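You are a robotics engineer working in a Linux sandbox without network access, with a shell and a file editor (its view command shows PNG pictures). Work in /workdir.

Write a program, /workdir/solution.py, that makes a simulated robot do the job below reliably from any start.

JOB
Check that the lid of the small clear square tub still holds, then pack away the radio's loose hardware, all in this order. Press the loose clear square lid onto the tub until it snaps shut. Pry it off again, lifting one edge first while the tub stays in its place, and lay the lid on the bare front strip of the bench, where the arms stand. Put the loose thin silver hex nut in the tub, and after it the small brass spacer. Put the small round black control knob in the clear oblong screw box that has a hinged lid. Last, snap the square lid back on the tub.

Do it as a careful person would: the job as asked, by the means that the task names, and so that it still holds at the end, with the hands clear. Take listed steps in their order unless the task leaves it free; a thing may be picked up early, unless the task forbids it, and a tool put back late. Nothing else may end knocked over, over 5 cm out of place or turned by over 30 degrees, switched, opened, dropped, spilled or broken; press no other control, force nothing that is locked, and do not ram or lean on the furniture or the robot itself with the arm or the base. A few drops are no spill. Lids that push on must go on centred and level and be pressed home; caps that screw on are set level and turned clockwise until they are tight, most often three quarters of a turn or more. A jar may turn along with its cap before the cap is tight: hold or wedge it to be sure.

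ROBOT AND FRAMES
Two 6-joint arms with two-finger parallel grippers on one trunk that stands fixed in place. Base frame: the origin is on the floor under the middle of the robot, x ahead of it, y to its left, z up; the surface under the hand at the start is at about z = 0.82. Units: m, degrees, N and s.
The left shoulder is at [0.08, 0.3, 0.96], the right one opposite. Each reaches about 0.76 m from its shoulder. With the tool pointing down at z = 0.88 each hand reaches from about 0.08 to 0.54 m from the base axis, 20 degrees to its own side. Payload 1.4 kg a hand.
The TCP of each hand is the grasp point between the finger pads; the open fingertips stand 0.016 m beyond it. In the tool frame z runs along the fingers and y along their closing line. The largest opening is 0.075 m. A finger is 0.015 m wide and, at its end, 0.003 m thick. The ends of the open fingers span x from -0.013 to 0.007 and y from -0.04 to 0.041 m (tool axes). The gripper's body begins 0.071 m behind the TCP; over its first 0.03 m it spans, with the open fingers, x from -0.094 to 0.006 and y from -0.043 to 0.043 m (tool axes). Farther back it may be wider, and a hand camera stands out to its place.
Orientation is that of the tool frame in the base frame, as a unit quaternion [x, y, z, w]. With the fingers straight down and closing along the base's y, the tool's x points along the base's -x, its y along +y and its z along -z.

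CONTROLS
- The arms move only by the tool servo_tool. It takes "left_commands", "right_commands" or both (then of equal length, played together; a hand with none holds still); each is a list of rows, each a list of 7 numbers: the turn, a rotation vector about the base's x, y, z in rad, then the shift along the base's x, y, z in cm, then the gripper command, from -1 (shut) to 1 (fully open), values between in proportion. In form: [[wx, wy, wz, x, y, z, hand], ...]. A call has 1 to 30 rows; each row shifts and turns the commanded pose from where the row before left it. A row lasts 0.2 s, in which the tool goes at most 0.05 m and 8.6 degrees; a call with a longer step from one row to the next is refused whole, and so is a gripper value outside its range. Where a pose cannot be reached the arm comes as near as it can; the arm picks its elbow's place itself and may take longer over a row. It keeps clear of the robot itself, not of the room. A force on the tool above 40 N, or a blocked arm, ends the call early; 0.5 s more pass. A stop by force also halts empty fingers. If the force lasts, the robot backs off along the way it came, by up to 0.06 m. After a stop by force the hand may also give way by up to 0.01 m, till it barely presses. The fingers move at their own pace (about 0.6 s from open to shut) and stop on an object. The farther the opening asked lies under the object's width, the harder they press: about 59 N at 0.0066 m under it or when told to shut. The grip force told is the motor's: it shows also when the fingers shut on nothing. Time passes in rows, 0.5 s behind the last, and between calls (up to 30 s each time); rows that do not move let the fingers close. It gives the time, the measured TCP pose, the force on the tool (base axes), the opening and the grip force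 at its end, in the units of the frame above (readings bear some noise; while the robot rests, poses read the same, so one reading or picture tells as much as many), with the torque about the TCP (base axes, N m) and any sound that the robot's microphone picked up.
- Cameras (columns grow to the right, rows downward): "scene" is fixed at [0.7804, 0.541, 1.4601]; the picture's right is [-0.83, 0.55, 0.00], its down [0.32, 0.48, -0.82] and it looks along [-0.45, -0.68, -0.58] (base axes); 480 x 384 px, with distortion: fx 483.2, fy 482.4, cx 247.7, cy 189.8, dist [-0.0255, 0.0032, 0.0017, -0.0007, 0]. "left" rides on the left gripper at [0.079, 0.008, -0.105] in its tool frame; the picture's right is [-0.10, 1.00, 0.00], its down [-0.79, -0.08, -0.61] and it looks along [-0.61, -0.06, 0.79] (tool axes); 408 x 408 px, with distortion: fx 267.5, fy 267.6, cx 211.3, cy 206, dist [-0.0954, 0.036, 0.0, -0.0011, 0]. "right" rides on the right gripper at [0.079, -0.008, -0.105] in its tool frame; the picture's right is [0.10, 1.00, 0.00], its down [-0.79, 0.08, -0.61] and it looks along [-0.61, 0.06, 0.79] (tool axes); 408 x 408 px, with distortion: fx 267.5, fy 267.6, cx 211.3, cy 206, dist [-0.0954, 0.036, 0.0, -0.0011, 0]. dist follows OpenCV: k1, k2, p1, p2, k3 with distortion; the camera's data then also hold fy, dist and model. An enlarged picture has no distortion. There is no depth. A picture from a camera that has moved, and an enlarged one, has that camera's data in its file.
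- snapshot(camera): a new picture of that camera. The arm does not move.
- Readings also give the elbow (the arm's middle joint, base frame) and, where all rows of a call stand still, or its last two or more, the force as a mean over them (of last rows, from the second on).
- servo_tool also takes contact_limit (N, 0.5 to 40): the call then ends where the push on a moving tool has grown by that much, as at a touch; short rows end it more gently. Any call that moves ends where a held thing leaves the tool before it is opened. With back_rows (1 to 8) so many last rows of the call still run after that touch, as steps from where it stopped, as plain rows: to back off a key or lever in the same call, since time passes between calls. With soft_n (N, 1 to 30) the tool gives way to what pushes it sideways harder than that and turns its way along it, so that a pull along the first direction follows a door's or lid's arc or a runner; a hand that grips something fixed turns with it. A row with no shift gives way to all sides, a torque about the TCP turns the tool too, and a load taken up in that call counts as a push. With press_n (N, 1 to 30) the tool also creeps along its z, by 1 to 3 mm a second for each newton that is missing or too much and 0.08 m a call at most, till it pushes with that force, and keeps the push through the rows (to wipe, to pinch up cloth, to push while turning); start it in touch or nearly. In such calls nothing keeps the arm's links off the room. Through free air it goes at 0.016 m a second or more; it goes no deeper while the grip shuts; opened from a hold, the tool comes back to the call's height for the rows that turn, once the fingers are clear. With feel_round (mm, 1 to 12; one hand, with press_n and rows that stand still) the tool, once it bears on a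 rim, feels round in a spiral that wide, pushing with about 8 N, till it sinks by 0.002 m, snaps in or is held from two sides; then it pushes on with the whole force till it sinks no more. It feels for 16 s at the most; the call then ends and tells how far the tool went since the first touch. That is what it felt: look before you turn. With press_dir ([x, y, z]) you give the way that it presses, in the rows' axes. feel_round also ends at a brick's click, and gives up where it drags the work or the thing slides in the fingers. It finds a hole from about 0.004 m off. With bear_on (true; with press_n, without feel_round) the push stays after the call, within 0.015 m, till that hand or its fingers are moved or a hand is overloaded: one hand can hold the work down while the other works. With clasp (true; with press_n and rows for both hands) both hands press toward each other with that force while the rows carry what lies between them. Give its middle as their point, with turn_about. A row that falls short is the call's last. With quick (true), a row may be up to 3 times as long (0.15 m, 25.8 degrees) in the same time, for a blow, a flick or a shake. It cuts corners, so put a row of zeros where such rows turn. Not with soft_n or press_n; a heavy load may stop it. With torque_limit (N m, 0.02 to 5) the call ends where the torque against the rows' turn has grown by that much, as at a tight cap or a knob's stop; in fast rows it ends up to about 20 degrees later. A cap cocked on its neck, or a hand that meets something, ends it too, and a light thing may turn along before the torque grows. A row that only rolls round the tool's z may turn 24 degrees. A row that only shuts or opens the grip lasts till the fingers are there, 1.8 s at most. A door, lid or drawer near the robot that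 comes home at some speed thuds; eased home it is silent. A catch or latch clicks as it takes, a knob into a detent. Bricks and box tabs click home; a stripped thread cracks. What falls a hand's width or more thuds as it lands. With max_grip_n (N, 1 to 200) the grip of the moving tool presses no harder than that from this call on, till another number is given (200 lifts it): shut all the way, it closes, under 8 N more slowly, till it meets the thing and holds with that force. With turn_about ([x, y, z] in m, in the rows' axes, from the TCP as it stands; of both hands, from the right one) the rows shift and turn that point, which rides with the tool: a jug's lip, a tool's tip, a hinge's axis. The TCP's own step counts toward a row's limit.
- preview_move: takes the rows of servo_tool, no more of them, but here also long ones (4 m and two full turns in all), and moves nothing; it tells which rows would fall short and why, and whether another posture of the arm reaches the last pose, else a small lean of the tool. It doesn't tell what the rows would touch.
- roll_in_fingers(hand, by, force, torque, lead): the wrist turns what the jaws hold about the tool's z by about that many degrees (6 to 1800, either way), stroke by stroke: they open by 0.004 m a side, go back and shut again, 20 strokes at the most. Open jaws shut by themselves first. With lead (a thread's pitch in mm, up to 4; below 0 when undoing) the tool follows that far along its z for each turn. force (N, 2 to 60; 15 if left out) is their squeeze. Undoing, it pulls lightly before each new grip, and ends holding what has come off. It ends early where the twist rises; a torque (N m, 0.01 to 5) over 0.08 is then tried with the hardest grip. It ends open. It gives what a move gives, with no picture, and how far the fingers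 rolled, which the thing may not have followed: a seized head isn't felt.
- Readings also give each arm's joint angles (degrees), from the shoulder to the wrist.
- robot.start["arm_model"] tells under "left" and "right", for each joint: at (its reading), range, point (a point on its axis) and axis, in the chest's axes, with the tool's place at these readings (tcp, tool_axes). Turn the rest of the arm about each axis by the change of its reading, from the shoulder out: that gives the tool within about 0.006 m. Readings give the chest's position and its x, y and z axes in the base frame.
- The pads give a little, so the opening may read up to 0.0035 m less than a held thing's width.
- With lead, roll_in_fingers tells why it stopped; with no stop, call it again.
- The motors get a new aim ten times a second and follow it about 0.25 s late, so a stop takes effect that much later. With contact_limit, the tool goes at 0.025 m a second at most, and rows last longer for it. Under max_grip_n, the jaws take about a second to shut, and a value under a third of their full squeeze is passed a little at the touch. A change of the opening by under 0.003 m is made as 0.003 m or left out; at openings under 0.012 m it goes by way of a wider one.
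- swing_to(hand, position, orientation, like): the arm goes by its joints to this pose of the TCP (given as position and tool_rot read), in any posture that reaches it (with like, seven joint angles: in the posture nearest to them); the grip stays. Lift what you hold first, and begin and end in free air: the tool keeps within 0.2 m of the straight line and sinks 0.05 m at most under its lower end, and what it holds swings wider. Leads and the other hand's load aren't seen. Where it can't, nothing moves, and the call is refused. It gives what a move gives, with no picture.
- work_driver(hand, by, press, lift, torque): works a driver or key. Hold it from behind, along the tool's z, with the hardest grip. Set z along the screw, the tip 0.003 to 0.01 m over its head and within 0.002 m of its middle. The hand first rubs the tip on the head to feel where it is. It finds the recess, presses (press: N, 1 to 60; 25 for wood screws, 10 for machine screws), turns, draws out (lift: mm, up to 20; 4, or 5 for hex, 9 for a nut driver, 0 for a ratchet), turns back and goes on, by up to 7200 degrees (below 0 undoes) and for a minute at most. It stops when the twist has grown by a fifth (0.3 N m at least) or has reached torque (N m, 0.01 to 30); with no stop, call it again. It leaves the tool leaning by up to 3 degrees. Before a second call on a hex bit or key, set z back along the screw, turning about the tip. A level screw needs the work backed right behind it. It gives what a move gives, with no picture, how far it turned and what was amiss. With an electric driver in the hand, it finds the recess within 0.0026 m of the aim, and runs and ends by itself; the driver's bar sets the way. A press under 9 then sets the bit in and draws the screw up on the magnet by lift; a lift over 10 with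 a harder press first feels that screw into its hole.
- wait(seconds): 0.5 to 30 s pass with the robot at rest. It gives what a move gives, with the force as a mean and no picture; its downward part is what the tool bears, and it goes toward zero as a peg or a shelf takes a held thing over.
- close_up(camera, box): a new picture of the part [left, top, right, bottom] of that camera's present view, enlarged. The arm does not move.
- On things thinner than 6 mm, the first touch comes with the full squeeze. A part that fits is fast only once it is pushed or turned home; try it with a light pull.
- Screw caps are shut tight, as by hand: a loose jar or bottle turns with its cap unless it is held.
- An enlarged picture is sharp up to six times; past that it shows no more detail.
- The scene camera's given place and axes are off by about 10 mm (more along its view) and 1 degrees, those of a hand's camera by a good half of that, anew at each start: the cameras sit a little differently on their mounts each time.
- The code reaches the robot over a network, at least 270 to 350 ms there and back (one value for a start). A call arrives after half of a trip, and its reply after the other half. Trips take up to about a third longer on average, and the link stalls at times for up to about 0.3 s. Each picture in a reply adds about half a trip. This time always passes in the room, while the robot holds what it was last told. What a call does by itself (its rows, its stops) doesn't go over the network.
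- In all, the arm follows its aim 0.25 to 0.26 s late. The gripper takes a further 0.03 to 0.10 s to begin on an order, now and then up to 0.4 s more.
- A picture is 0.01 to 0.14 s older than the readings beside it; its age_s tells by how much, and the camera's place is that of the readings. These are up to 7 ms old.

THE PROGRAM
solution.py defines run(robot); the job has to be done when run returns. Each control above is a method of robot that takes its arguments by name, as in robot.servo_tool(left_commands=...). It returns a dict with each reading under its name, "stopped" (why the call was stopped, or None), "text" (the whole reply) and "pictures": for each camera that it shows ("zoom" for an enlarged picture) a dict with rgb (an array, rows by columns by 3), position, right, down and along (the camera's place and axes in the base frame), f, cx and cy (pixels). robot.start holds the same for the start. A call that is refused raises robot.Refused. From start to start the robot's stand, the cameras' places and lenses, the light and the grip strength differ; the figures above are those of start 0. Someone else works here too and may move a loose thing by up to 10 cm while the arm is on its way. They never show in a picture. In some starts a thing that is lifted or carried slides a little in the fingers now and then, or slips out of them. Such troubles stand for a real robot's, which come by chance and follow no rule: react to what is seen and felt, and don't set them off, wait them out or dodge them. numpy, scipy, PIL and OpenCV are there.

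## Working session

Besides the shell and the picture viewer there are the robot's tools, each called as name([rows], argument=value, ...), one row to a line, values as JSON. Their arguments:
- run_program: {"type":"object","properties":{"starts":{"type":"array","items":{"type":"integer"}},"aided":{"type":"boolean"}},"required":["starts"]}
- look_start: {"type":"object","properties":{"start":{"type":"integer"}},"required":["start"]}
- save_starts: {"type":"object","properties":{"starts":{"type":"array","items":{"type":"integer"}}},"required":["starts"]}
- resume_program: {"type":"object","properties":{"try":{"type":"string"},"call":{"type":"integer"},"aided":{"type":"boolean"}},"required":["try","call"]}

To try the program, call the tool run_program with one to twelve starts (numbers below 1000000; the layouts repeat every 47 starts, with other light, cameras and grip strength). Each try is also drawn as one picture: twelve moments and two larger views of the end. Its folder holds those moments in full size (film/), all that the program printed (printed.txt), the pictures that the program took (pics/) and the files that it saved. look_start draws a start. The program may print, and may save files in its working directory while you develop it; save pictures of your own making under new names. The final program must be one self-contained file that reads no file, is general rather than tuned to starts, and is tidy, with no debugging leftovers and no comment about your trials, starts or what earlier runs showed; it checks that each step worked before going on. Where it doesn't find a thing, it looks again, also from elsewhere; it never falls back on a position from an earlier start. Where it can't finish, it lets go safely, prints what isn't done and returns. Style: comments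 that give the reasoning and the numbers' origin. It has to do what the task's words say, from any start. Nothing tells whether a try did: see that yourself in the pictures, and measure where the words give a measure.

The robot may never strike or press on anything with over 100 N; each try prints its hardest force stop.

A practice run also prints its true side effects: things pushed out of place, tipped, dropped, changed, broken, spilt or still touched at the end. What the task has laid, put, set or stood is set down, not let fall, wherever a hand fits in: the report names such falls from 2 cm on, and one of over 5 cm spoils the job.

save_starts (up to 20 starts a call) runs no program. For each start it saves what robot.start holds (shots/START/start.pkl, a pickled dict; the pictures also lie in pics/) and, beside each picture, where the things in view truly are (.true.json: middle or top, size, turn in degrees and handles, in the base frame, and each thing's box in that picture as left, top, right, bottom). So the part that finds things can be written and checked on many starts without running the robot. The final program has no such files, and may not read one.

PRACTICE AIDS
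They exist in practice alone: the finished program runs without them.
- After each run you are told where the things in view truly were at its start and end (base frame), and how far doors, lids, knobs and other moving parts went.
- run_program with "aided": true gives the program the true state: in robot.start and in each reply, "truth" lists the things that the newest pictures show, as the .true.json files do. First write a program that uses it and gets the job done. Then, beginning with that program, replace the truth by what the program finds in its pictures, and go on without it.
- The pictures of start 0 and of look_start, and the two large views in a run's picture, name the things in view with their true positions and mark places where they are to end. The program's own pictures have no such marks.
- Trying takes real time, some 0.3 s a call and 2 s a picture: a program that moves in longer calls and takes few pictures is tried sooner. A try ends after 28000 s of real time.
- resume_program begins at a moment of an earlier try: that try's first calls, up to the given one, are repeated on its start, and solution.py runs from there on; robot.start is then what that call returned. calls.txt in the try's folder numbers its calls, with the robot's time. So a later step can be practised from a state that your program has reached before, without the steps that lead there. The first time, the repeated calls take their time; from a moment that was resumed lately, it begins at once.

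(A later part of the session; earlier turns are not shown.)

```bash
cd /workdir; sed -n 331,600p src/40_job.py; cat dev/log.py; cat dev/load.py dev/see.py dev/pops.py
```

```text
            R = tool_axes(self.tub.seen.yaw + yaw, lean)
            rating = self.rate(arm, pinch(self.tub.foot + UP * 0.004, R), R, 0.025, [self.tub])
            options.append((rating - abs(nearest_angle(yaw, 0, 90)) / 60, R))
        return max(options, key=lambda option: option[0])

    def place_in_tub(self, R, gap):
        """The TCP for letting go over the tub's floor: fingers clear of the walls, parts apart."""
        axes, options = self.tub.seen.axes(), []
        for offset in product(np.arange(-0.012, 0.013, 0.003), repeat=2):
            # The floor is 1 mm thick and the hand comes to rest within 1.5 mm: 2 mm of fall are left.
            p = pinch(self.tub.foot + axes[:, :2] @ offset + UP * 0.0035, R)
            points = (hand_points(gap) @ R.T + p - self.tub.foot) @ axes
            free = 0.029 - np.abs(points[points[:, 2] < TUB_HEIGHT + 0.003, :2]).max()
            apart = min(np.linalg.norm(np.subtract(offset, other)) for other in self.taken or [(0, 0)])
            options.append((3 * min(free, 0.006) + apart, p, offset))
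        return max(options, key=lambda option: option[0])[1:]

    def close_tub(self):
        """Take the lid and press it on the tub till it snaps."""
        if not self.snapped:
            arm = self.pick(self.lid, (25, 15, 35), self.lid_rating, force=40)
            for _ in range(3):
                self.press_on(arm)
                if self.snapped:
                    break
            else:
                raise Failed("the lid does not snap on")
            self.release(arm, OPEN)
            R = arm.pose()[1]
            arm.move(hover(self.tub.foot + UP * TUB_HEIGHT, R, 0.035), R)
            self.still_there(arm, self.shut)

    def measure_lid(self, arm):
        """Bring the lid's pose in the hand up to date. Returns the close picture, or None if it cannot."""
        view = arm.look()
        (p, R), load = arm.pose(), arm.load
        axes = R @ load.axes
        top = p + R @ load.foot + axes[:, 2] * LID_HEIGHT
        close = arm.zoom(view, top, 0.052)
        fit = fit_tilted_lid(close, top, axes, R[:, 1])
        if fit:
            arm.load = Load(self.lid, arm, fit[0] - fit[1][:, 2] * LID_HEIGHT, fit[1])
        return fit and close

    def press_on(self, arm):
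        """Centre the held lid over the tub and press."""
        def above(height):
            return arm.load.pose_for(self.tub.foot + UP * (TUB_HEIGHT + height), nearest_angle(self.tub.seen.yaw, yaw, 90))

        for _ in range(TRIES):
            yaw = max(self.tub.seen.yaw + np.arange(0, 360, 90),
                      key=lambda yaw: self.rate(arm, *arm.load.pose_for(self.tub.foot + UP * TUB_HEIGHT, yaw), OPEN, [self.tub]))
            p, R = above(0.025)
            self.travel(arm, arm.reach(p + np.cross(R[:, 1], UP) * 0.015, R))
            if self.still_there(arm, self.tub):
                break
        else:
            raise Failed("the tub cannot be made out from close by")
        # From here the tub's rim shows through the lid, so one picture measures both.
        for height in (0.012, 0.02):
            arm.move(*above(height), pace=0.01)
            close = self.measure_lid(arm)
            if close:
                break
        else:
            raise Failed("the lid sits askew in the fingers")
        seen = self.tub.spot(close, self.tub.foot, 0.004)
        if seen.score > 0.7:
            self.tub.seen = seen
        self.shut.seen = Seen(self.tub.foot + UP * SHUT_HEIGHT, self.tub.seen.yaw)
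        arm.move(*above(0.003), pace=0.004)
        arm.settle(*above(0.002))
        arm.settle(*above(-0.0005), high=0.001)
        # It takes 12 to 16 N; a lid that has not snapped at twice that stands on the rim.
        with suppress(Failed):                       # the robot may end the push itself, as blocked
            for _ in range(7):
                home = self.snapped                  # one more push after the snap seats all round
                play({arm: arm.winding(-UP * 4, self.tub.foot + UP * TUB_HEIGHT)})
                if home or arm.pose()[0][2] < above(-0.022)[0][2]:
                    break
        play({arm: arm.unwinding()})

    def open_tub(self):
        """Pry the lid off and lay it on the front strip."""
        if self.snapped:
            self.lay_down(self.pry())
        if not self.lid_on_strip():
            self.lay_down(self.pick(self.lid, (25, 15, 35), lambda arm, lean: 0, force=40))
            if not self.lid_on_strip():
                raise Failed("the lid does not lie on the front strip")

    def lid_on_strip(self):
        for arm in self.arms:
            self.park(arm)
        self.find(self.lid)
        return self.lid.foot[0] < self.front + 0.15 and not self.tub.holds(self.lid.foot)

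    def pry(self):
        """One hand holds the tub while the other rolls the lid up about one edge. Returns the latter."""
        def grips():
            axes = about("z", nearest_angle(self.shut.seen.yaw, yaw, 90))
            return pry_grips(self.shut, axes[:, 0], axes[:, 1] * side)

        options = []
        for yaw, side, (lifter, holder) in product(nearest_angle(self.shut.seen.yaw, 90, 90) + np.array([0, 180]), (-1, 1),
                                                   (self.arms, self.arms[::-1])):
            score = min(self.rate(arm, *pose, OPEN, [self.tub, self.lid]) for arm, pose in zip((lifter, holder), grips()))
            options.append((score + 0.05 * lifter.side, yaw, side, lifter, holder))
        score, yaw, side, lifter, holder = max(options, key=lambda option: option[0])
        if score == -np.inf:
            raise Failed("the two hands cannot both reach the tub")
        # Each hand goes by its own sight of the lid, in which its own errors cancel.
        poses = []
        for number, arm in enumerate((lifter, holder)):
            p, R = grips()[number]
            self.travel(arm, arm.reach(p + UP * 0.055 - np.cross(R[:, 1], UP) * 0.02, R), alone=arm is lifter)
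            there = self.still_there(arm, self.shut)
            self.tub.seen = Seen(self.shut.foot + UP * TUB_HEIGHT, self.shut.seen.yaw)
            if not there:
                raise Failed("the tub has been moved")
            poses.append(grips()[number])
        for arm, (p, R) in zip((lifter, holder), poses):
            arm.move(p - R[:, 2] * 0.025, R)
            arm.move(p, R, pace=0.008)
            arm.settle(p, R, flat=0.001, high=0.001, degrees=1)
        # The lifter shuts first: the holder's slanted grip would tip a tub that stands free.
        lifter.grip(0.0, max_grip_n=200)
        holder.grip(0.0, max_grip_n=35)
        if min(lifter.gap(), holder.gap()) < 0.055:
            raise Failed("the fingers have not caught the tub")
        load = Load(self.lid, lifter, self.shut.foot + UP * (SHUT_HEIGHT - LID_HEIGHT), self.shut.seen.axes())
        along, edge, _ = about("z", nearest_angle(self.shut.seen.yaw, yaw, 90)).T * [[1], [side], [1]]
        rim, axis = self.shut.foot + UP * TUB_HEIGHT, np.cross(edge, UP)
        # Equal and opposite twists leave the tub where it is. The lid lets go at about 1.2 N m;
        # if it has not at 1.4, its edge is pulled as well.
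        for step in range(10):
            pull, twist = (UP * 3, axis * 0.05) if step > 6 else (UP * 0, axis * 0.2)
            play({holder: holder.winding(-pull, rim + edge * 0.03, -twist),
                  lifter: lifter.winding(pull, rim + edge * 0.03, twist)})
            if not self.snapped:
                break
            if min(lifter.gap(), holder.gap()) < 0.057:
                raise Failed("the fingers have slid off the tub")
        else:
            raise Failed("the lid does not come off")
        lifter.load = load
        # While both unwind, the lid swings up by 18 degrees about the edge that is still on the rim.
        (p, R), hinge = lifter.pose(), rim - edge * 0.03
        spins = turn(ramp(axis * np.radians(18), 6))
        swing = [lifter.reach(hinge + spin @ (p - hinge) + UP * rise, spin @ R) - lifter.joints()
                 for spin, rise in zip(spins, ramp(0.003, 6))]
        play({holder: holder.unwinding(), lifter: lifter.unwinding() + swing})
        # The holder's upper pad leans over that edge, so it leaves first. Then the lid rises along
        # its own normal, which takes its skirt and the finger beside it away from the wall.
        holder.grip(OPEN)
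        p, R = holder.pose()
        holder.move(p - R[:, 2] * 0.04, R, pace=0.01)
        p, R = lifter.pose()
        lifter.move(p + spins[-1] @ UP * 0.025, R, pace=0.007)
        return lifter

    def pack(self, part):
        """Put a small part on the tub's floor."""
        if not self.tub.holds(part.foot):
            arm = self.pick(part, (10, 0, 20, 30, 40), lambda arm, lean: self.way_into_tub(arm, lean)[0])
            lean, opening = np.degrees(np.arccos(-arm.pose()[1][2, 2])), max(arm.gap() + 0.007, 0.013)
            for _ in range(TRIES):
                R = self.way_into_tub(arm, lean)[1]
                self.travel(arm, arm.reach(hover(self.tub.foot, R), R))
                if self.still_there(arm, self.tub):
                    break
            else:
                raise Failed("the tub cannot be made out from close by")
            p, offset = self.place_in_tub(R, opening)
            arm.move(p + UP * 0.03, R)
            arm.settle(p + UP * 0.03, R, flat=0.002, high=0.004, degrees=2)
            arm.move(p, R, pace=0.006, touching=True)
            arm.settle(p, R, flat=0.003, high=0.002, degrees=2, tries=3)
            self.check_load(arm)
            self.release(arm, opening)
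            arm.move(p + UP * HOVER, R, pace=0.01)
            arm.move(hover(self.tub.foot, R, 0.055), R)
            arm.grip(OPEN)
            self.still_there(arm, self.tub)
            if not self.watch(arm, part):
                self.find(part)
            if not self.tub.holds(part.foot):
                raise Failed(f"the {part.name} has not landed in the tub")
            self.taken.append(offset)
        self.loose.remove(part)

    def pack_knob(self):
        """Put the knob in the screw box, from as low as the hand can get."""
        knob, box = self.knob, self.box
        if not box.holds(knob.foot):
            # Held by its upper part, it stands out beyond the tips, which adds to the reach.
            arm = self.pick(knob, (25, 15, 35, 45), lambda arm, lean: -20 * np.linalg.norm(box.foot - arm.chain.points[0]),
                            above=0.004)
            for _ in range(TRIES):
                goal, fall = plan_drop(arm, arm.load.foot + arm.load.axes[:, 2] * 0.007, box, self.clutter)
                if fall > 0.048:
                    raise Failed("the screw box is out of reach")
                self.travel(arm, goal - SHOULDER * np.radians(9))        # 0.11 m above
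                before = box.foot
                self.find(box)
                if np.linalg.norm(box.foot - before) < 0.005:
                    break
            else:
                raise Failed("the screw box does not stay in its place")
            near = goal - SHOULDER * np.radians(1)
            arm.drive(near, pace=0.008)
            arm.settle(*arm.pose_at(near), flat=0.002, high=0.004, degrees=1, tries=5)
            arm.settle(*arm.pose_at(goal), flat=0.002, high=0.002, degrees=1, tries=6)
            self.check_load(arm)
            self.release(arm, 0.027)
            arm.drive(arm.joints() - SHOULDER * np.radians(9), pace=0.01)
            self.park(arm)
        seen = knob.spot(self.scene_view(box.foot, 0.06), box.foot, 0.04)
        if seen.score < 0.5 or not box.holds(seen.centre):
            self.find(knob)
            raise Failed("the knob has not landed in the screw box")
        self.loose.remove(knob)

    def steps(self):
        return [("look over the bench", self.survey),
                ("snap the lid on the tub", self.close_tub),
                ("pry the lid off and lay it on the front strip", self.open_tub),
                ("put the nut in the tub", lambda: self.pack(self.nut)),
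                ("put the spacer in the tub", lambda: self.pack(self.spacer)),
                ("put the knob in the screw box", self.pack_knob),
                ("snap the lid back on the tub", self.close_tub)]

    def attempt(self, name, step):
        """Do a step, beginning anew after each mishap. Tells whether it got done."""
        for _ in range(TRIES):
            try:
                step()
                return True
            except (Failed, self.link.robot.Refused) as trouble:
                print(f"Trouble while trying to {name}: {trouble}.")
                self.come_to_rest()
        return False

    def come_to_rest(self):
        for _ in range(2):                           # a thing may slip while it is being laid down
            try:
                return self.let_go()
            except (Failed, self.link.robot.Refused) as trouble:
                print(f"Trouble while letting go: {trouble}.")


def run(robot):
    job = Job(Link(robot))
    steps = job.steps()
    while steps and job.attempt(*steps[0]):
        steps.pop(0)
    job.come_to_rest()
    print("Not done: " + "; ".join(name for name, _ in steps) + "." if steps else "All done.")


# ================= dev harness
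import pickle, time, traceback, os
np.set_printoptions(precision=1, suppress=True, linewidth=200)
REC=[]; TRUTH={}; T0=time.time(); LINK=[None]
NAMES={'tub':'clear nut tub','shut tub':'clear tub lid','lid':'clear tub lid','nut':'thin hex nut','spacer':'brass spacer','knob':'spare control knob','screw box':'clear screw box'}
def now(): l=LINK[0]; return f"#{l.count} {l.readings['time_s']:.0f}s"
def rec(tag,view,**k):
    REC.append(dict(tag=f"{LINK[0].count}{tag}",rgb=view.rgb.astype(np.uint8),K=view.K,dist=view.dist,R=view.R.copy(),t=view.t.copy(),told=view.told,truth=dict(TRUTH),**k))
def tr(name):
    t=TRUTH.get(NAMES[name]); return f"[true {np.array(t['centre'])*1e3} y{t.get('yaw')} t{t.get('tilt')} z{t.get('foot_top_z')}]" if t else ''
_call=Link.call
def call(s,name,**k):
    r=_call(s,name,**k); s.count=getattr(s,'count',0)+1
    for t in r.get('truth') or []: TRUTH[t['name']]=t
    if r.get('heard'): print('  ',now(),'HEARD',r['heard'])
    if r.get('stopped'): print('  ',now(),'STOPPED',r['stopped'])
    for line in r.get('text','').split('\n'):
        if any(w in line.lower() for w in ('short','reach','slid','left the')): print('   text:',line[:200])
    return r
Link.call=call; Link.count=0
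def wrap(cls,name,before=None,after=None):
    f=getattr(cls,name) if cls else globals()[name]
    def g(*a,**k):
        if before: before(*a,**k)
        r=f(*a,**k)
        if after: after(r,*a,**k)
        return r
    g.__name__=name
    if cls: setattr(cls,name,g)
    else: globals()[name]=g
def rel(a,p,R):
    m=-a.miss(p,R); return f"{m[:3]*1e3} {np.degrees(m[3:])}"
def pose(a):
    p,R=a.pose(); return f"{a.name[0]} {p*1e3} h{heading(np.cross(R[:,1],UP)):.0f} l{np.degrees(np.arccos(-R[2,2])):.0f} tip{(p[2]+min((R@[s*TIP_HALF,0,TIP])[2] for s in(-1,1))-BENCH)*1e3:.1f}"
def a_look(v,a): rec('look'+a.name[0],v); (not v.located) and print('  ',now(),'NOT LOCATED',pose(a))
wrap(Arm,'look',after=a_look)
wrap(None,'zoom',after=lambda v,link,cam,*a:rec('zoom'+cam[0],v))
wrap(Arm,'snapshot')
wrap(Thing,'accept',after=lambda ok,t,s:print('  ',now(),'see',t.name,'ok' if ok else 'NO',f"{s.score:.2f} {s.centre*1e3} y{s.yaw:.1f} rise{s.rise[2]*1e3:.1f}",tr(t.name)))
wrap(Arm,'settle',after=lambda ok,a,p,R,**k:print('  ',now(),'settle',a.name[0],bool(ok),rel(a,p,R)))
wrap(Arm,'grip',after=lambda r,a,o,**k:o<.07 and print('  ',now(),f'grip {o*1e3:.0f} gap {a.gap()*1e3:.1f}',pose(a),'F',a.reading('wrist_force')))
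def peek(*names):
    if TRUTH and JOB[0].scene: JOB[0].scene_view(JOB[0].tub.foot,.08); return ' '.join(tr(n) for n in names)
    return ''
wrap(Job,'travel',after=lambda r,j,a,q,**k:k.get('alone',True) and print('  ',now(),'at',pose(a),'miss',rel(a,*a.pose_at(q))))
wrap(Job,'choose_grip',after=lambda r,j,t,*a:print('  ',now(),'grip plan',t.name,r[0].name,r[1:]))
wrap(Job,'find',before=lambda j,t:print('  ',now(),'FIND',t.name))
wrap(Job,'measure_lid',before=lambda j,a:setattr(a,'_l',a.load),after=lambda r,j,a:print('  ',now(),'lid in hand moved' if r else 'LID FIT FAILED',(a.load.foot-a._l.foot)*1e3,np.degrees(turn_between(a._l.axes,a.load.axes)),'est',(a.pose()[0]+a.pose()[1]@a.load.foot)*1e3,tr('lid')))
wrap(BenchMap,'rescale',before=lambda b,f,p:print('   rescale %.4f'%f,len(b.frames)))
wrap(None,'plan_drop',after=lambda r,a,k,*x:print('  ',now(),'drop plan',a.name,k*1e3,r[0] is not None and ('fall %.0f'%(r[1]*1e3),(a.pose_at(r[0])[0]+a.pose_at(r[0])[1]@k)*1e3,np.degrees(r[0]))))
def b_release(j,a,o):
    if a.load and TRUTH and PEEK:
        p,R=a.pose(); c=p+R@(a.load.foot+a.load.axes[:,2]*a.load.thing.size[2]/2); j.scene_view(c,.08); print('  ',now(),'release',a.load.thing.name,'est',c*1e3,tr(a.load.thing.name))
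wrap(Job,'release',before=b_release)
class _P(pickle.Pickler):
    def persistent_id(s,o):
        if o is s.robot: return 'robot'
        if isinstance(o,dict) and 'pictures' in o: return 'readings'
        n=getattr(o,'__name__',None)
        if callable(o) and n and globals().get(n) is o and getattr(o,'__module__','')==Link.__module__: return 'c:'+n
class _U(pickle.Unpickler):
    def persistent_load(s,k): return s.robot if k=='robot' else s.robot.start if k=='readings' else globals()[k[2:]]
View.__getstate__=lambda s:{k:(np.zeros(v.shape,np.uint8) if k=='gray' else v) for k,v in s.__dict__.items() if k!='rgb'}
JOB=[None]; SKIP=(); HEARD=''; PEEK=True; RESUME=None; STOP=99
def run(robot):
    first=0
    if RESUME:
        u=_U(open(RESUME,'rb')); u.robot=robot; job,first=u.load(); [setattr(a,'slack',np.clip(a.slack,-2*DEAD_BAND,2*DEAD_BAND)) for a in job.arms]; job.link.heard+=HEARD; TRUTH.update({t['name']:t for t in robot.start.get('truth') or []})
    else: job=Job(Link(robot))
    LINK[0]=job.link; JOB[0]=job; left=[]
    try:
        steps=job.steps()
        for i in range(first,min(STOP,len(steps))):
            if i in SKIP: continue
            print(now(),'=== STEP',i,steps[i][0],'real %.0f'%(time.time()-T0))
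            if i:
                with open(f's{i}.ck','wb') as f: p=_P(f,4); p.robot=robot; p.dump((job,i))
            if not job.attempt(*steps[i]): left=steps[i:]; break
            if i==0: print('   front',job.front)
        job.come_to_rest()
        print(now(),'NOT DONE' if left else 'ALL DONE','real %.0f'%(time.time()-T0))
    except Exception: print(traceback.format_exc())
    finally:
        for r in REC: r['rgb']=cv2.imencode('.png',r['rgb'])[1]
        pickle.dump(dict(rec=REC,fr=FR),open('rec.pkl','wb'))
MOVES=False; FR=[]
def b_play(m,**k):
    for a in m: a._w=getattr(a,'_w0',np.zeros(6))
def a_play(r,m,**k):
    if any(a.wound.any() or a._w.any() for a in m):
        print('  ',now(),'push',' | '.join(f"{pose(a)} F{a.reading('wrist_force')} T{a.reading('wrist_torque')*10} g{a.gap()*1e3:.1f}" for a in m), peek('tub','lid') if PEEK and not any(a.wound.any() for a in m) else '')
    for a in m: a._w0=a.wound.copy()
wrap(None,'play',before=b_play,after=a_play)
def b_move(a,q,**k): a._m=(a.pose()[0],LINK[0].count)
def a_move(r,a,q,**k):
    p,R=a.pose_at(q); m=-a.miss(p,R)[:3]*1e3; n=LINK[0].count-a._m[1]
    if MOVES or (n>1 or np.abs(m).max()>5) and not k.get('touching'): print('  ',now(),'move',a.name[0],n,(p-a._m[0])*1e3,'miss',m,'F',a.reading('wrist_force'),*(('q',np.degrees(a.joints()),'told',a.reading('joint angles')) if MOVES>1 else ()))
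wrap(Arm,'drive',before=b_move,after=a_move)
import sys,pickle,glob
sys.path.insert(0,'/workdir/dev')
from mont import *
for f in sorted(glob.glob('/workdir/src/[0-4]*.py')): exec(compile(open(f).read(),f,'exec'))
np.set_printoptions(precision=2, suppress=True, linewidth=170)
def V(r):
    v=View.__new__(View); v.rgb=r['rgb'].astype(np.float32); v.gray=v.rgb.mean(2); v.K=r['K']; v.dist=r['dist']; v.R=r['R'].copy(); v.t=r['t'].copy(); v.told=r['told']; return v
def recs(run):
    d=pickle.load(open(glob.glob(f'/workdir/runs/{run}*/rec.pkl')[0],'rb'))
    for r in d['rec']:
        if r['rgb'].ndim<3: r['rgb']=cv2.imdecode(r['rgb'],1)
    return d
import json
def true_things(s):
    T={}
    for c in('scene','left','right'):
        d=json.load(open(f'/workdir/shots/{s}/pics/000_{c}.true.json'))
        for t in d['things']: T[t['name']]=t
    off=np.array(T['clear nut tub']['centre'])-[.42,-.04,.832]
    for k,c in (('clear tub lid',[.35,.08,.822]),('thin hex nut',[.445,-.22,.821])): T.setdefault(k,dict(centre=list(off+c)))
    return T
exec(open('/workdir/dev/load.py').read())
import re
R=recs(sys.argv[1])['rec']; lo,hi=int(sys.argv[2]),int(sys.argv[3]); cols=int(sys.argv[4]) if len(sys.argv)>4 else 5
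R=[r for r in R if lo<=int(re.match(r'\d+',r['tag'])[0])<=hi and (len(sys.argv)<6 or sys.argv[5] in r['tag'])]
save('/workdir/m0.png',mont([r['rgb'] for r in R],cols,min(1500//cols,480),[r['tag'] for r in R])); print(len(R))
import re,glob,sys,os
for pat in sys.argv[1:]:
  for d in sorted(glob.glob(f'/workdir/runs/{pat}*')):
    f=d+'/log.txt' if os.path.exists(d+'/log.txt') else d+'/printed.txt'
    L=open(f).read().split('\n'); n=0; last=''; g=[]
    for i,l in enumerate(L):
        if 'grip 0 gap' in l: n=0; g=(g+[re.search(r'gap (\S+ \w).*(h\S+).*(tip\S+)',l).expand(r'\1 \2 \3')])[-2:]
        if 'push' in l and '|' in l: n+=1; last=l
        if 'HEARD pop' in l or ('Trouble' in l and 'pry' in l and n):
            print(d[14:],'POP' if 'pop' in l else 'FAIL','step',n+1,g,re.findall(r'T\[.*?\]',last),[x for x in L[i:i+3] if 'STOPPED' in x][:1]); n=0
```

```bash
cd /workdir; ls runs | tail -12; grep -n "STEP 2" runs/030_start10/printed.txt; awk '/STEP 2/,0' runs/030_start10/printed.txt | cut -c1-230 | head -70
```

```text
028_start24
028_start3
029_start5
029_start6
029_start7
029_start8
030_start10
030_start11
030_start13
030_start14
030_start6
030_start8
30:#80 134s === STEP 2 pry the lid off and lay it on the front strip real 318
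#80 134s === STEP 2 pry the lid off and lay it on the front strip real 318
   #81 139s at l [371.8 -41.6 907.1] h-92 l45 tip71.5 miss [ 0.1 -1.  -1.9] [ 0.3  0.1 -0.3]
   #82 139s NOT LOCATED l [371.8 -41.6 907.1] h-92 l45 tip71.5
   #83 139s see shut tub ok 0.72 [369.3 -89.3 845.2] y-2.8 rise-0.7 [true [370. -89. 843.] y-92.0 t0 z[0.841, 0.845]]
   #85 144s NOT LOCATED r [ 370.3 -133.2  899.1] h87 l47 tip64.0
   #86 144s see shut tub ok 0.72 [367.8 -96.6 845.2] y84.3 rise0.0 [true [370. -89. 843.] y-92.0 t0 z[0.841, 0.845]]
   #91 152s settle l True [-0.1  0.3 -0.8] [0.3 0.3 0.1]
   #95 157s settle r True [-0.3 -0.2 -0.6] [ 0.2  0.3 -0.5]
   #96 159s grip 0 gap 62.2 l [370.1 -62.1 853.6] h-93 l45 tip18.0 F [-0.9 -0.3  0. ]
   #97 165s grip 0 gap 63.6 r [ 370.  -120.8  845.7] h84 l47 tip10.6 F [ 1.1 -0.7 -1.2]
   #98 166s push r [ 369.2 -120.2  845.6] h84 l47 tip10.5 F[ 1.1  0.1 -0.3] T[-0.3 -1.4  0. ] g63.6 | l [370.5 -62.2 853.9] h-92 l45 tip18.3 F[ 0.4 -0.4 -0.3] T[ 0.8  0.8 -0.3] g62.2 
   #99 167s push r [ 368.6 -119.9  845.4] h84 l47 tip10.3 F[2.6 0.2 0.9] T[-1.  -4.   0.4] g63.6 | l [371.  -62.1 854.1] h-93 l45 tip18.5 F[-1.4  0.9 -2.1] T[ 0.1  3.3 -0.6] g62.2 
   #100 169s push r [ 368.1 -120.4  845.7] h84 l47 tip10.7 F[ 0.9 -0.2  0.9] T[-1.7 -4.7  0.4] g63.6 | l [371.5 -61.9 854.5] h-93 l45 tip18.9 F[ 1.6 -1.5 -0.9] T[ 1.   5.2 -0.5] g62.2 
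   #101 170s push r [ 367.8 -120.8  845.7] h83 l47 tip10.7 F[0.6 0.2 1. ] T[-2.1 -6.6 -1. ] g63.6 | l [371.9 -61.7 854.4] h-93 l45 tip18.8 F[-2.9  0.7 -1.1] T[0.9 5.4 0.5] g62.2 
   #102 172s push r [ 367.1 -120.4  845.3] h83 l47 tip10.3 F[ 0.5  0.4 -0.3] T[-1.9 -7.7 -0.3] g63.4 | l [372.6 -61.5 854.1] h-93 l45 tip18.5 F[-7.5  3.3 -0.9] T[1.3 6.4 0.5] g62.2 
   #103 173s push r [ 366.7 -120.7  845.6] h83 l47 tip10.5 F[ 2.   0.2 -0.4] T[-1.8 -8.8  0.6] g63.4 | l [372.8 -61.8 854.3] h-93 l45 tip18.7 F[ 0.6 -1.8 -0.4] T[ 2.2  7.8 -0.4] g62.2 
   #104 174s push r [ 365.6 -121.1  845.9] h83 l47 tip10.9 F[ 0.1 -0.4  0.2] T[-2.  -9.5  1.4] g63.3 | l [372.8 -62.1 854.5] h-94 l45 tip19.0 F[0.1 0.2 0.2] T[ 2.6  8.6 -1.7] g62.2 
   #105 176s push r [ 365.  -120.9  846. ] h82 l47 tip11.0 F[ 6.8 -1.9  3.4] T[-0.3 -9.   1.7] g63.3 | l [373.  -63.1 855.2] h-94 l45 tip19.7 F[ 0.  -0.8 -2.5] T[ 2.7  9.  -2.3] g62.2 
   #106 178s HEARD pop
   #106 178s STOPPED stopped in row 3 (left hand): the arm was blocked; the commanded pose is now the measured one
Trouble while trying to pry the lid off and lay it on the front strip: stopped in row 3 (left hand): the arm was blocked; the commanded pose is now the measured one.
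   #107 180s push l [373.1 -67.8 858.3] h-98 l46 tip22.9 F[ 0.1 -0.4  0.8] T[0.4 0.6 0.4] g74.1 [true [366. -94. 833.] y-97.0 t3 z[0.82, 0.847]] [true [368. -94. 845.] y-97.0 t0 z[0.843, 0.848]]
   #109 182s push r [ 363.2 -125.8  847.2] h79 l47 tip12.3 F[-0.9  0.  -0.9] T[ 0.2 -0.4  0.4] g73.6 [true [367. -94. 832.] y-96.0 t0 z[0.82, 0.844]] [true [367. -94. 844.] y-96.0 t0 z[0.842, 0.846]]
   #116 195s FIND lid
   #117 195s see lid ok 0.96 [ 356.9 -111.9  824.5] y80.7 rise34.9 [true [364. -93. 844.] y-99.0 t0 z[0.842, 0.846]]
   #117 195s grip plan lid right (0, 25, 0.063)
   #119 202s at r [ 356.9 -104.6  881.2] h81 l25 tip44.1 miss [-1.8 -3.9 -0.9] [-0.2  0.2 -0.1]
   #121 202s see lid NO 0.00 [360.9 -97.2 824.5] y3.5 rise0.4 [true [364. -93. 844.] y-99.0 t0 z[0.842, 0.846]]
   #121 202s see lid NO 0.00 [486.2 -22.4 824.5] y29.0 rise2.1 [true [364. -93. 844.] y-99.0 t0 z[0.842, 0.846]]
   #121 202s FIND lid
   #122 202s see lid ok 0.97 [ 356.7 -111.9  824.5] y80.7 rise36.8 [true [364. -93. 844.] y-99.0 t0 z[0.842, 0.846]]
   #122 202s grip plan lid right (0, 25, 0.063)
   #124 208s at r [ 358.6 -102.4  879.8] h81 l25 tip42.7 miss [ 0.1 -1.7 -2.3] [-0.4  0.4 -0.1]
   #125 208s NOT LOCATED r [ 358.6 -102.4  879.8] h81 l25 tip42.7
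   #126 208s see lid NO 0.52 [369.2 -95.6 824.5] y81.0 rise0.3 [true [364. -93. 844.] y-99.0 t0 z[0.842, 0.846]]
   #126 208s see lid NO 0.47 [498.9 -12.8 824.5] y44.1 rise2.6 [true [364. -93. 844.] y-99.0 t0 z[0.842, 0.846]]
   #126 208s FIND lid
   #127 208s see lid ok 0.97 [ 356.7 -111.9  824.5] y80.7 rise37.0 [true [364. -93. 844.] y-99.0 t0 z[0.842, 0.846]]
   #127 208s grip plan lid right (0, 25, 0.063)
   #129 214s at r [358.7 -99.1 881.2] h81 l25 tip44.1 miss [ 0.2  1.7 -0.9] [ 0.2 -0.  -0.2]
   #130 214s NOT LOCATED r [358.7 -99.1 881.2] h81 l25 tip44.1
   #131 214s see lid NO 0.00 [371.5 -73.3 824.5] y81.0 rise0.6 [true [364. -93. 844.] y-99.0 t0 z[0.842, 0.846]]
   #131 214s see lid NO 0.06 [494.1 -12.7 824.5] y44.9 rise5.6 [true [364. -93. 844.] y-99.0 t0 z[0.842, 0.846]]
   #131 214s FIND lid
   #132 214s see lid ok 0.95 [ 356.7 -111.9  824.5] y80.7 rise37.3 [true [364. -93. 844.] y-99.0 t0 z[0.842, 0.846]]
   #132 214s grip plan lid right (0, 25, 0.063)
   #134 220s at r [ 357.2 -101.6  881.8] h81 l25 tip44.8 miss [-1.3 -0.9 -0.2] [-0.1  0.2 -0. ]
   #135 220s NOT LOCATED r [ 357.2 -101.6  881.8] h81 l25 tip44.8
   #136 220s see lid NO 0.00 [373.6 -74.  824.5] y80.8 rise4.0 [true [364. -93. 844.] y-99.0 t0 z[0.842, 0.846]]
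   #136 220s see lid NO 0.00 [493.5  -2.7 824.5] y62.0 rise0.0 [true [364. -93. 844.] y-99.0 t0 z[0.842, 0.846]]
   #136 220s FIND lid
   #137 220s see lid ok 0.97 [ 356.7 -111.9  824.5] y80.7 rise36.6 [true [364. -93. 844.] y-99.0 t0 z[0.842, 0.846]]
Trouble while trying to pry the lid off and lay it on the front strip: the lid cannot be made out from close by.
   #140 230s FIND lid
   #141 230s see lid ok 0.96 [ 356.8 -111.9  824.5] y80.7 rise35.2 [true [364. -93. 844.] y-99.0 t0 z[0.842, 0.846]]
   #141 230s grip plan lid right (0, 25, 0.063)
   #143 236s at r [ 359.6 -103.4  883.1] h81 l25 tip46.0 miss [ 1.  -2.7  1. ] [ 0.1 -0.2 -0. ]
   #144 236s NOT LOCATED r [ 359.6 -103.4  883.1] h81 l25 tip46.0
   #145 236s see lid NO 0.00 [371.5 -73.3 824.5] y81.1 rise-0.2 [true [364. -93. 844.] y-99.0 t0 z[0.842, 0.846]]
   #145 236s see lid NO 0.00 [494.2 -16.4 824.5] y53.3 rise-1.0 [true [364. -93. 844.] y-99.0 t0 z[0.842, 0.846]]
   #145 236s FIND lid
   #146 236s see lid ok 0.97 [ 356.7 -111.9  824.5] y80.7 rise37.2 [true [364. -93. 844.] y-99.0 t0 z[0.842, 0.846]]
   #146 236s grip plan lid right (0, 25, 0.063)
   #148 242s at r [ 357.4 -100.7  879.8] h81 l25 tip42.8 miss [-1.2  0.1 -2.2] [-0.4  0.2  0.1]
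   #150 242s see lid NO 0.00 [371.6 -73.9 824.5] y81.6 rise0.6 [true [364. -93. 844.] y-99.0 t0 z[0.842, 0.846]]
   #150 242s see lid NO 0.00 [489.5 -14.7 824.5] y45.1 rise-0.2 [true [364. -93. 844.] y-99.0 t0 z[0.842, 0.846]]
   #150 242s FIND lid
   #151 242s see lid ok 0.97 [ 356.7 -111.9  824.5] y80.7 rise36.9 [true [364. -93. 844.] y-99.0 t0 z[0.842, 0.846]]
   #151 242s grip plan lid right (0, 25, 0.063)
   #153 249s at r [ 359.2 -100.8  883.6] h81 l25 tip46.6 miss [0.7 0.  1.6] [-0.1  0.3 -0. ]
```

```bash
cd /workdir; awk '/STEP 3/,0' runs/030_start13/printed.txt | cut -c1-200 | head -90
```

```text
#128 223s === STEP 3 put the nut in the tub real 510
   #128 223s grip plan nut right (0, 30, 0.014)
   #130 232s at r [ 521.3 -219.1  883.6] h2 l30 tip46.7 miss [0.4 1.8 1.7] [0.1 0.2 0.2]
   #132 232s see nut ok 0.95 [ 510.3 -220.6  822. ] y1.8 rise0.0 [true [ 495. -220.  821.] y-90.0 t0 z[0.82, 0.822]]
   #133 236s grip 28 gap 28.6 r [ 521.9 -216.5  885.3] h2 l30 tip48.5 F [ 0.3 -0.3  0.3]
   #135 239s settle r True [ 0.9 -0.6 -0.1] [-0.2  0.1  0. ]
   #137 243s grip 0 gap 15.0 r [ 509.  -219.7  837.4] h2 l31 tip0.6 F [-1.1 -0.2  3.4]
   #139 248s STOPPED stopped in row 7 (right hand): the held thing left the tool; the commanded pose is now the measured one
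   text: stopped in row 7 (right hand): the held thing left the tool; the commanded pose is now the measured one
Trouble while trying to put the nut in the tub: stopped in row 7 (right hand): the held thing left the tool; the commanded pose is now the measured one.
   #140 248s release nut est [491.4 -42.2 866.4] [true [478. -54. 822.] y11.0 t180 z[0.821, 0.823]]
   #141 250s grip 12 gap 11.9 r [490.1 -42.  882.7] h1 l31 tip45.9 F [ 0.1  0.5 -0.1]
#144 257s === STEP 4 put the spacer in the tub real 564
   #144 257s grip plan spacer left (180, 30, 0.006)
   #146 265s at l [525.5  71.8 880.3] h-89 l30 tip43.4 miss [ 4.1 -1.3 -1.6] [-0.3 -0.3 -0.5]
   #148 265s see spacer ok 0.94 [521.2  83.6 823. ] y92.1 rise0.0 [true [515.  80. 823.] y-90.0 t0 z[0.82, 0.826]]
   #149 268s grip 20 gap 19.7 l [528.6  70.2 886.2] h-89 l31 tip49.4 F [-6.2  2.4 -1.4]
   #151 270s move l 2 [ -7.6  17.9 -30.3] miss [ 0.2 -0.8  2.1] F [ 0.9  0.3 -1. ]
   #155 275s settle l True [-0.9 -0.5 -0.8] [-0.1 -0.2  0.2]
   #157 280s grip 0 gap 5.1 l [525.9  86.6 837.9] h-88 l31 tip1.1 F [-3.6  0.8  2.3]
   #159 283s move l 2 [ 0.4 -0.2 34.9] miss [ 0.4 -0.7  0.1] F [ 8.9 -1.5 -1. ]
   #160 287s at l [491.6 -45.6 885.9] h1 l31 tip49.1 miss [-0.3 -2.7  4.1] [-0.1 -0.5 -0.2]
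   #162 287s see tub ok 0.66 [483.5 -38.4 844. ] y0.7 rise1.8 [true [474. -40. 832.] y-91.0 t0 z[0.82, 0.844]]
   #163 290s settle l True [ 0.4  1.7 -1.6] [0.5 0.4 0.1]
   #164 292s settle l True [-0.  -2.   1.4] [-0.3  0.  -0.1]
   #165 292s release spacer est [490.6 -46.4 826.8] [true [482. -48. 826.] y-1.0 t7 z[0.823, 0.829]]
   #166 294s grip 13 gap 13.3 l [487.9 -46.5 841.6] h1 l31 tip4.7 F [ 0.3 -0.3  3.5]
   #171 299s see tub ok 0.98 [483.5 -38.6 844. ] y0.8 rise1.7 [true [474. -40. 832.] y-91.0 t0 z[0.82, 0.844]]
   #173 299s see spacer ok 0.89 [492.1 -44.1 823. ] y180.0 rise0.0 [true [481. -45. 824.] y-1.0 t60 z[0.82, 0.828]]
#173 299s === STEP 5 put the knob in the screw box real 651
   #173 299s grip plan knob left (340, 25, 0.017)
   #175 307s at l [605.7 145.7 886.8] h-20 l25 tip49.7 miss [0.2 2.7 4.7] [-0.2 -0.2  0.2]
   #177 307s see knob ok 0.89 [595.7 147.  827. ] y0.0 rise0.0 [true [590. 140. 827.] y-90.0 t0 z[0.82, 0.834]]
   #178 313s grip 31 gap 29.9 l [608.2 148.5 887.5] h-20 l26 tip50.5 F [ 1.8 -0.7  0.3]
   #181 317s settle l True [-0.5  0.3 -0.9] [ 0.1 -0.1 -0.2]
   #182 319s grip 0 gap 16.7 l [591.3 148.3 840.4] h-20 l25 tip3.3 F [ 2.2 -1.   0.7]
   #182 319s drop plan left [ 1.5  0.  14.1] ('fall 39', array([771. ,  14. , 866.4]), array([21.3, 80. , 26. ,  3.4, 91.9, 41.2]))
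   #184 328s move l 2 [ 0.7 -0.2 35. ] miss [-0.4 -0.1  1.5] F [-4.2  2.4 -2.2]
   #185 331s at l [764.9  15.6 988.6] h-5 l78 tip160.7 miss [ 0.2 -0.4  1.4] [ 0.2 -0.4  0.5]
   #185 331s FIND screw box
   #186 331s see screw box ok 0.71 [786.8  -3.5 846. ] y110.2 rise12.4 [true [773. -14. 834.] y-72.0 t0 z[0.821, 0.846]]
   #187 337s move l 1 [  -4.4    2.  -103.4] miss [ 5.3 -1.3 26. ] F [ 4.4 -2.1  2.7]
   #189 340s settle l False [ 6.7 -2.3 25. ] [-2.  -2.5  0.1]
   #189 340s settle l False [ 8.2 -2.9 37.7] [-2.3 -3.4  0.1]
   #190 340s release knob est [779.5  10.9 905. ] [true [758.   1. 904.] y-68.0 t54 z[0.891, 0.917]]
   #191 341s grip 27 gap 26.9 l [767.4  15.1 909.3] h-1 l73 tip80.1 F [ 3.2 -0.5  6.2]
   #193 347s move l 2 [  0.2  -0.1 115.6] miss [0.3 0.3 7.3] F [-9.3  4.2 -1. ]
   #194 353s move l 1 [-467.8  344.7  -82.3] miss [-1.7  2.5  6.8] F [6.1 0.7 1.6]
   #195 353s FIND knob
   #196 353s see knob NO 0.63 [803.  -18.3 827. ] y0.0 rise0.0 [true [796. -26. 830.] y118.0 t0 z[0.823, 0.837]]
   #197 353s see knob NO 0.63 [802.9 -18.3 827. ] y0.0 rise0.0 [true [796. -26. 830.] y118.0 t0 z[0.823, 0.837]]
   #198 353s see knob NO 0.00 [0. 0. 0.] y0.0 rise0.0 [true [796. -26. 830.] y118.0 t0 z[0.823, 0.837]]
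   #199 353s see knob NO 0.00 [0. 0. 0.] y0.0 rise0.0 [true [796. -26. 830.] y118.0 t0 z[0.823, 0.837]]
   #200 353s see knob NO 0.32 [290.7 211.7 827. ] y0.0 rise0.0 [true [796. -26. 830.] y118.0 t0 z[0.823, 0.837]]
   #201 353s see knob NO 0.37 [716.4 -32.4 827. ] y0.0 rise0.0 [true [796. -26. 830.] y118.0 t0 z[0.823, 0.837]]
   #202 353s see knob NO 0.17 [624.5 -96.6 827. ] y0.0 rise0.0 [true [796. -26. 830.] y118.0 t0 z[0.823, 0.837]]
   #203 353s see knob NO 0.00 [0. 0. 0.] y0.0 rise0.0 [true [796. -26. 830.] y118.0 t0 z[0.823, 0.837]]
   #204 362s at l [479.5 106.5 954.7] h-0 l22 tip117.7 miss [-0.5 -3.5  4.7] [-0.2 -0.2 -0.4]
   #206 362s see knob NO 0.00 [0. 0. 0.] y0.0 rise0.0 [true [796. -26. 830.] y118.0 t0 z[0.823, 0.837]]
   #206 362s see knob NO 0.59 [645.2  55.4 827. ] y0.0 rise0.0 [true [796. -26. 830.] y118.0 t0 z[0.823, 0.837]]
   #208 370s at r [ 480.8 -107.8  947.8] h0 l22 tip110.7 miss [ 0.8  2.3 -2.1] [-0.   0.3  0.4]
   #210 370s see knob NO 0.44 [787.2  32.1 827. ] y0.0 rise0.0 [true [796. -26. 830.] y118.0 t0 z[0.823, 0.837]]
   #210 370s see knob NO 0.53 [ 703.3 -124.2  827. ] y0.0 rise0.0 [true [796. -26. 830.] y118.0 t0 z[0.823, 0.837]]
   #212 379s at l [400.4  98.  950.7] h-0 l11 tip113.9 miss [ 0.4 -1.9  0.7] [-0.3 -0.5 -0.1]
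   #214 379s see knob NO 0.00 [0. 0. 0.] y0.0 rise0.0 [true [796. -26. 830.] y118.0 t0 z[0.823, 0.837]]
   #214 379s see knob NO 0.38 [529.2  48.6 827. ] y0.0 rise0.0 [true [796. -26. 830.] y118.0 t0 z[0.823, 0.837]]
   #216 387s at r [ 398.7 -100.7  947.5] h1 l9 tip110.7 miss [-1.2 -0.6 -2.5] [-0.4  0.6  0.6]
   #218 387s see knob NO 0.24 [780.9  -6.4 827. ] y0.0 rise0.0 [true [796. -26. 830.] y118.0 t0 z[0.823, 0.837]]
   #218 387s see knob NO 0.43 [ 511.6 -178.6  827. ] y0.0 rise0.0 [true [796. -26. 830.] y118.0 t0 z[0.823, 0.837]]
   #220 394s at l [473.  273.6 951.1] h0 l15 tip114.0 miss [3.  3.6 1.1] [ 0.1 -0.4  0. ]
   #222 394s see knob NO 0.00 [0. 0. 0.] y0.0 rise0.0 [true [796. -26. 830.] y118.0 t0 z[0.823, 0.837]]
   #222 394s see knob NO 0.43 [578.1 411.9 827. ] y0.0 rise0.0 [true [796. -26. 830.] y118.0 t0 z[0.823, 0.837]]
   #224 401s at r [ 466.8 -270.7  951.2] h0 l14 tip114.2 miss [-3.2 -0.7  1.2] [-0.1  0.6  0.4]
   #226 401s see knob NO 0.00 [0. 0. 0.] y0.0 rise0.0 [true [796. -26. 830.] y118.0 t0 z[0.823, 0.837]]
   #226 401s see knob NO 0.61 [ 591.9 -168.8  827. ] y0.0 rise0.0 [true [796. -26. 830.] y118.0 t0 z[0.823, 0.837]]
   #228 408s at l [288.7  98.5 947.8] h-0 l1 tip111.8 miss [-1.3 -1.5 -2.2] [-0.4  0.4 -0.3]
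   #230 408s see knob NO 0.00 [0. 0. 0.] y0.0 rise0.0 [true [796. -26. 830.] y118.0 t0 z[0.823, 0.837]]
   #230 408s see knob NO 0.38 [373.7  53.5 827. ] y0.0 rise0.0 [true [796. -26. 830.] y118.0 t0 z[0.823, 0.837]]
   #231 412s at l [361.8 282.5 951.4] h-0 l1 tip115.4 miss [1.8 2.5 1.4] [ 0.8 -0.2 -0. ]
   #233 412s see knob NO 0.00 [0. 0. 0.] y0.0 rise0.0 [true [796. -26. 830.] y118.0 t0 z[0.823, 0.837]]
   #233 412s see knob NO 0.38 [459.8 236.6 827. ] y0.0 rise0.0 [true [796. -26. 830.] y118.0 t0 z[0.823, 0.837]]
   #235 418s at r [291.2 -99.5 948.6] h0 l0 tip112.6 miss [ 1.3  0.5 -1.3] [0.2 0.1 0.1]
   #237 418s see knob NO 0.00 [0. 0. 0.] y0.0 rise0.0 [true [796. -26. 830.] y118.0 t0 z[0.823, 0.837]]
   #237 418s see knob NO 0.42 [ 371.9 -174.9  827. ] y0.0 rise0.0 [true [796. -26. 830.] y118.0 t0 z[0.823, 0.837]]
   #238 422s at r [ 363.7 -281.2  952.6] h-1 l1 tip116.5 miss [ 3.7 -1.2  2.6] [-0.  -0.7 -0.6]
   #240 422s see knob NO 0.00 [0. 0. 0.] y0.0 rise0.0 [true [796. -26. 830.] y118.0 t0 z[0.823, 0.837]]
   #240 422s see knob NO 0.42 [ 452.  -358.8  827. ] y0.0 rise0.0 [true [796. -26. 830.] y118.0 t0 z[0.823, 0.837]]
   #242 427s at l [290.5 268.1 949.5] h-0 l0 tip113.5 miss [ 0.5 -1.9 -0.5] [-0.1 -0.4 -0.2]
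   #244 427s see knob NO 0.36 [759.2  17.8 827. ] y0.0 rise0.0 [true [796. -26. 830.] y118.0 t0 z[0.823, 0.837]]
   #244 427s see knob NO 0.43 [239.8 394.4 827. ] y0.0 rise0.0 [true [796. -26. 830.] y118.0 t0 z[0.823, 0.837]]
```

```bash
cd /workdir; ls runs/030_start13; sed -n '183,195p' runs/030_start13/calls.txt | cut -c1-400; for s in 6 8 11 14; do echo == $s; awk '/STEP 5/,/STEP 6/' runs/030_start$s/printed.txt | cut -c1-200 | sed -n '6,20p'; done
```

```text
calls.txt
film
film.png
pics
printed.txt
rec.pkl
s1.ck
s2.ck
s3.ck
s4.ck
s5.ck
solution.py
183 326.4 s servo_tool
184 327.6 s servo_tool
185 331.1 s servo_tool
186 331.4 s close_up
187 337.2 s servo_tool
188 338.4 s servo_tool
189 339.5 s servo_tool
190 339.9 s close_up
191 341.4 s servo_tool
192 344.9 s servo_tool
193 347.3 s servo_tool
194 353.2 s servo_tool
195 353.6 s close_up
== 6
   #198 353s move r 2 [-15.   -6.2 -26.5] miss [1.4 1.2 2.8] F [ 0.2 -0.8 -2. ]
   #200 356s settle r True [-0.2 -0.2 -0.4] [ 0.2 -0.   0.2]
   #201 358s grip 0 gap 16.8 r [532.5  86.3 836.8] h20 l45 tip1.3 F [-7.7 -7.3  0.2]
   #201 358s drop plan right [ 0.8  0.  13.1] ('fall 20', array([731.4, -78.5, 850.7]), array([ 16.1,  75. ,  26.5,  26.4,  70.5, -47.6]))
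   #203 367s move r 2 [ 0.1  0.1 34.8] miss [ 0.2 -0.6  0.8] F [ 2.7  2.8 -1.4]
   #204 370s move r 1 [ 197.7 -168.5   93.2] miss [ 2.8 -2.   5.8] F [-10.5  -2.7  -1.4]
   #204 370s at r [733.3 -84.6 971.4] h57 l63 tip139.8 miss [ 2.8 -2.   5.8] [ 0.6 -0.6 -0.1]
   #204 370s FIND screw box
   #205 370s see screw box ok 0.93 [723.5 -65.7 846. ] y108.4 rise-1.9 [true [723. -64. 834.] y-72.0 t0 z[0.821, 0.846]]
   #207 378s move r 2 [  -8.2    0.4 -100.7] miss [ -2.6  -1.4 -10.6] F [ 7.9  3.  -1.1]
   #208 379s settle r True [ 0.5  0.2 -0.1] [ 0.5 -0.1  0.4]
   #211 382s settle r True [-1.2 -0.7 -1.7] [-0.   0.4  0.3]
   #212 382s release knob est [730.2 -79.1 848.9] [true [730. -78. 850.] y-51.0 t25 z[0.839, 0.862]]
   #213 385s grip 27 gap 26.9 r [721.7 -85.6 856.8] h62 l53 tip23.1 F [-5.4 -1.3 -0.5]
#216 393s === STEP 6 snap the lid back on the tub real 832
== 8
   #229 390s grip 31 gap 31.0 l [601.2 141.  883. ] h-19 l25 tip46.0 F [-1.4 -1.1 -0.8]
   #231 392s move l 2 [-14.7   1.4 -26.9] miss [-0.4 -0.8  1.1] F [ 9.4 -2.5  0.2]
   #234 396s settle l True [ 0.8  0.1 -1.1] [ 0.  -0.2  0.1]
   #235 398s grip 0 gap 16.8 l [587.3 143.1 839.9] h-20 l25 tip2.8 F [-6.   1.9  0.4]
   #235 398s drop plan left [ 2.7  0.  13. ] ('fall 33', array([758.9,  10.9, 863.1]), array([ 23.2,  79.5,  26. ,   6.8,  80.5, -41.1]))
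   #237 409s at l [750.2  15.1 986. ] h-44 l76 tip157.6 miss [-2.8  1.4  2.1] [-0.1  0.3  0.3]
   #237 409s FIND screw box
   #238 409s see screw box ok 0.66 [776.3  -8.2 846. ] y109.3 rise-0.7 [true [773. -14. 834.] y-72.0 t0 z[0.821, 0.846]]
   #240 417s move l 2 [  -0.3   -0.1 -103.4] miss [ 1.2  1.6 -5.7] F [13.8 -6.7 -3.3]
   #241 418s settle l False [ 5.1 -2.  27.2] [-1.  -2.5  0.2]
   #241 418s settle l False [ 6.5 -2.5 39.7] [-1.4 -3.4  0.2]
   #242 418s release knob est [765.7   8.2 903.6] [true [762.   5. 904.] y-123.0 t52 z[0.891, 0.918]]
   #243 420s grip 27 gap 26.9 l [754.9  12.7 908.5] h-48 l71 tip78.8 F [ 2.2 -1.2 -0.2]
   #246 431s move l 2 [-454.   347.2  -78. ] miss [-2.4 -0.9 -2.4] F [ 0.3 -0.4 -2.3]
#247 431s === STEP 6 snap the lid back on the tub real 889
== 11
   #200 353s move r 2 [-14.4  -3.8 -29.6] miss [-0.9  1.1  2.6] F [ 1.1  1.6 -1.6]
   #201 355s move r 1 [  0.9  -1.1 -17.6] miss [ 1.6 -0.1  5.9] F [0.5 0.8 1.9]
   #203 357s settle r True [-0.4 -0.2 -0.7] [-0.1  0.1  0.1]
   #204 359s grip 0 gap 16.8 r [536.4  91.1 838.1] h20 l45 tip2.5 F [-5.4 -4.9  0.2]
   #204 359s drop plan right [ 1.4 -0.  14.3] ('fall 19', array([724.2, -45.5, 850.2]), array([ 22.8,  75.2,  26. ,  27. , 107.5,  46.1]))
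   #206 370s at r [722.3 -44.1 970.1] h-16 l63 tip138.4 miss [ 2.5 -0.5  3.6] [-0.4 -0.4 -0.3]
   #206 370s FIND screw box
   #207 370s see screw box ok 0.62 [725.  -60.9 846. ] y107.6 rise-2.0 [true [723. -64. 834.] y-72.0 t0 z[0.821, 0.846]]
   #209 378s move r 2 [ -7.5  -1.6 -98.7] miss [1.  2.8 9.3] F [-7.4 -4.1  0.3]
   #211 380s settle r False [ 2.   0.3 -5.3] [-0.5  0.3 -0.1]
   #211 380s settle r False [3.5 0.9 6.5] [-0.1 -0.6 -0.1]
   #212 380s release knob est [727.8 -44.6 856.9] [true [724. -46. 858.] y-132.0 t26 z[0.848, 0.869]]
   #213 382s grip 27 gap 26.9 r [715.9 -46.1 861.1] h-20 l54 tip27.5 F [ 4.   1.3 -0.8]
#216 391s === STEP 6 snap the lid back on the tub real 773
== 14
   #193 336s move l 1 [  1.4   1.5 -12.4] miss [1.  0.  5.3] F [-0.6  0.7  2. ]
   #194 337s settle l True [-0.3  0.6  0.8] [-0.2 -0.2 -0.3]
   #195 339s grip 0 gap 16.4 l [536.1 137.2 841. ] h-0 l25 tip4.0 F [-2.5 -0.3  0.3]
   #195 339s drop plan left [ 2.2 -0.  14.5] ('fall 17', array([714. ,  -0. , 847.5]), array([24.4, 76.6, 26. , 19.3, 89.5,  0.6]))
   #197 350s at l [709.7   1.  970. ] h-25 l67 tip138.2 miss [-1.1 -0.8  3.9] [-0.2 -0.1  0. ]
   #197 350s FIND screw box
   #198 350s see screw box ok 0.65 [724.4 -14.7 846. ] y108.6 rise0.5 [true [723. -14. 834.] y-72.0 t0 z[0.821, 0.846]]
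   #200 357s settle l True [ 1.5 -1.2  1.6] [-0.3 -0.7 -0.4]
   #206 364s settle l False [-0.6  0.3 -8.2] [ 0.1  0.3 -0.2]
   #207 364s release knob est [713.4   0.2 839.2] [true [714.   4. 843.] y-116.0 t33 z[0.832, 0.853]]
   #208 366s grip 27 gap 26.4 l [704.3   4.8 849.8] h-26 l58 tip16.1 F [-2.   0.8  0. ]
   #210 370s move l 2 [  7.8  -3.5 109.2] miss [1.6 1.  6.9] F [ 9.3 -3.8  1. ]
#212 376s === STEP 6 snap the lid back on the tub real 745
```

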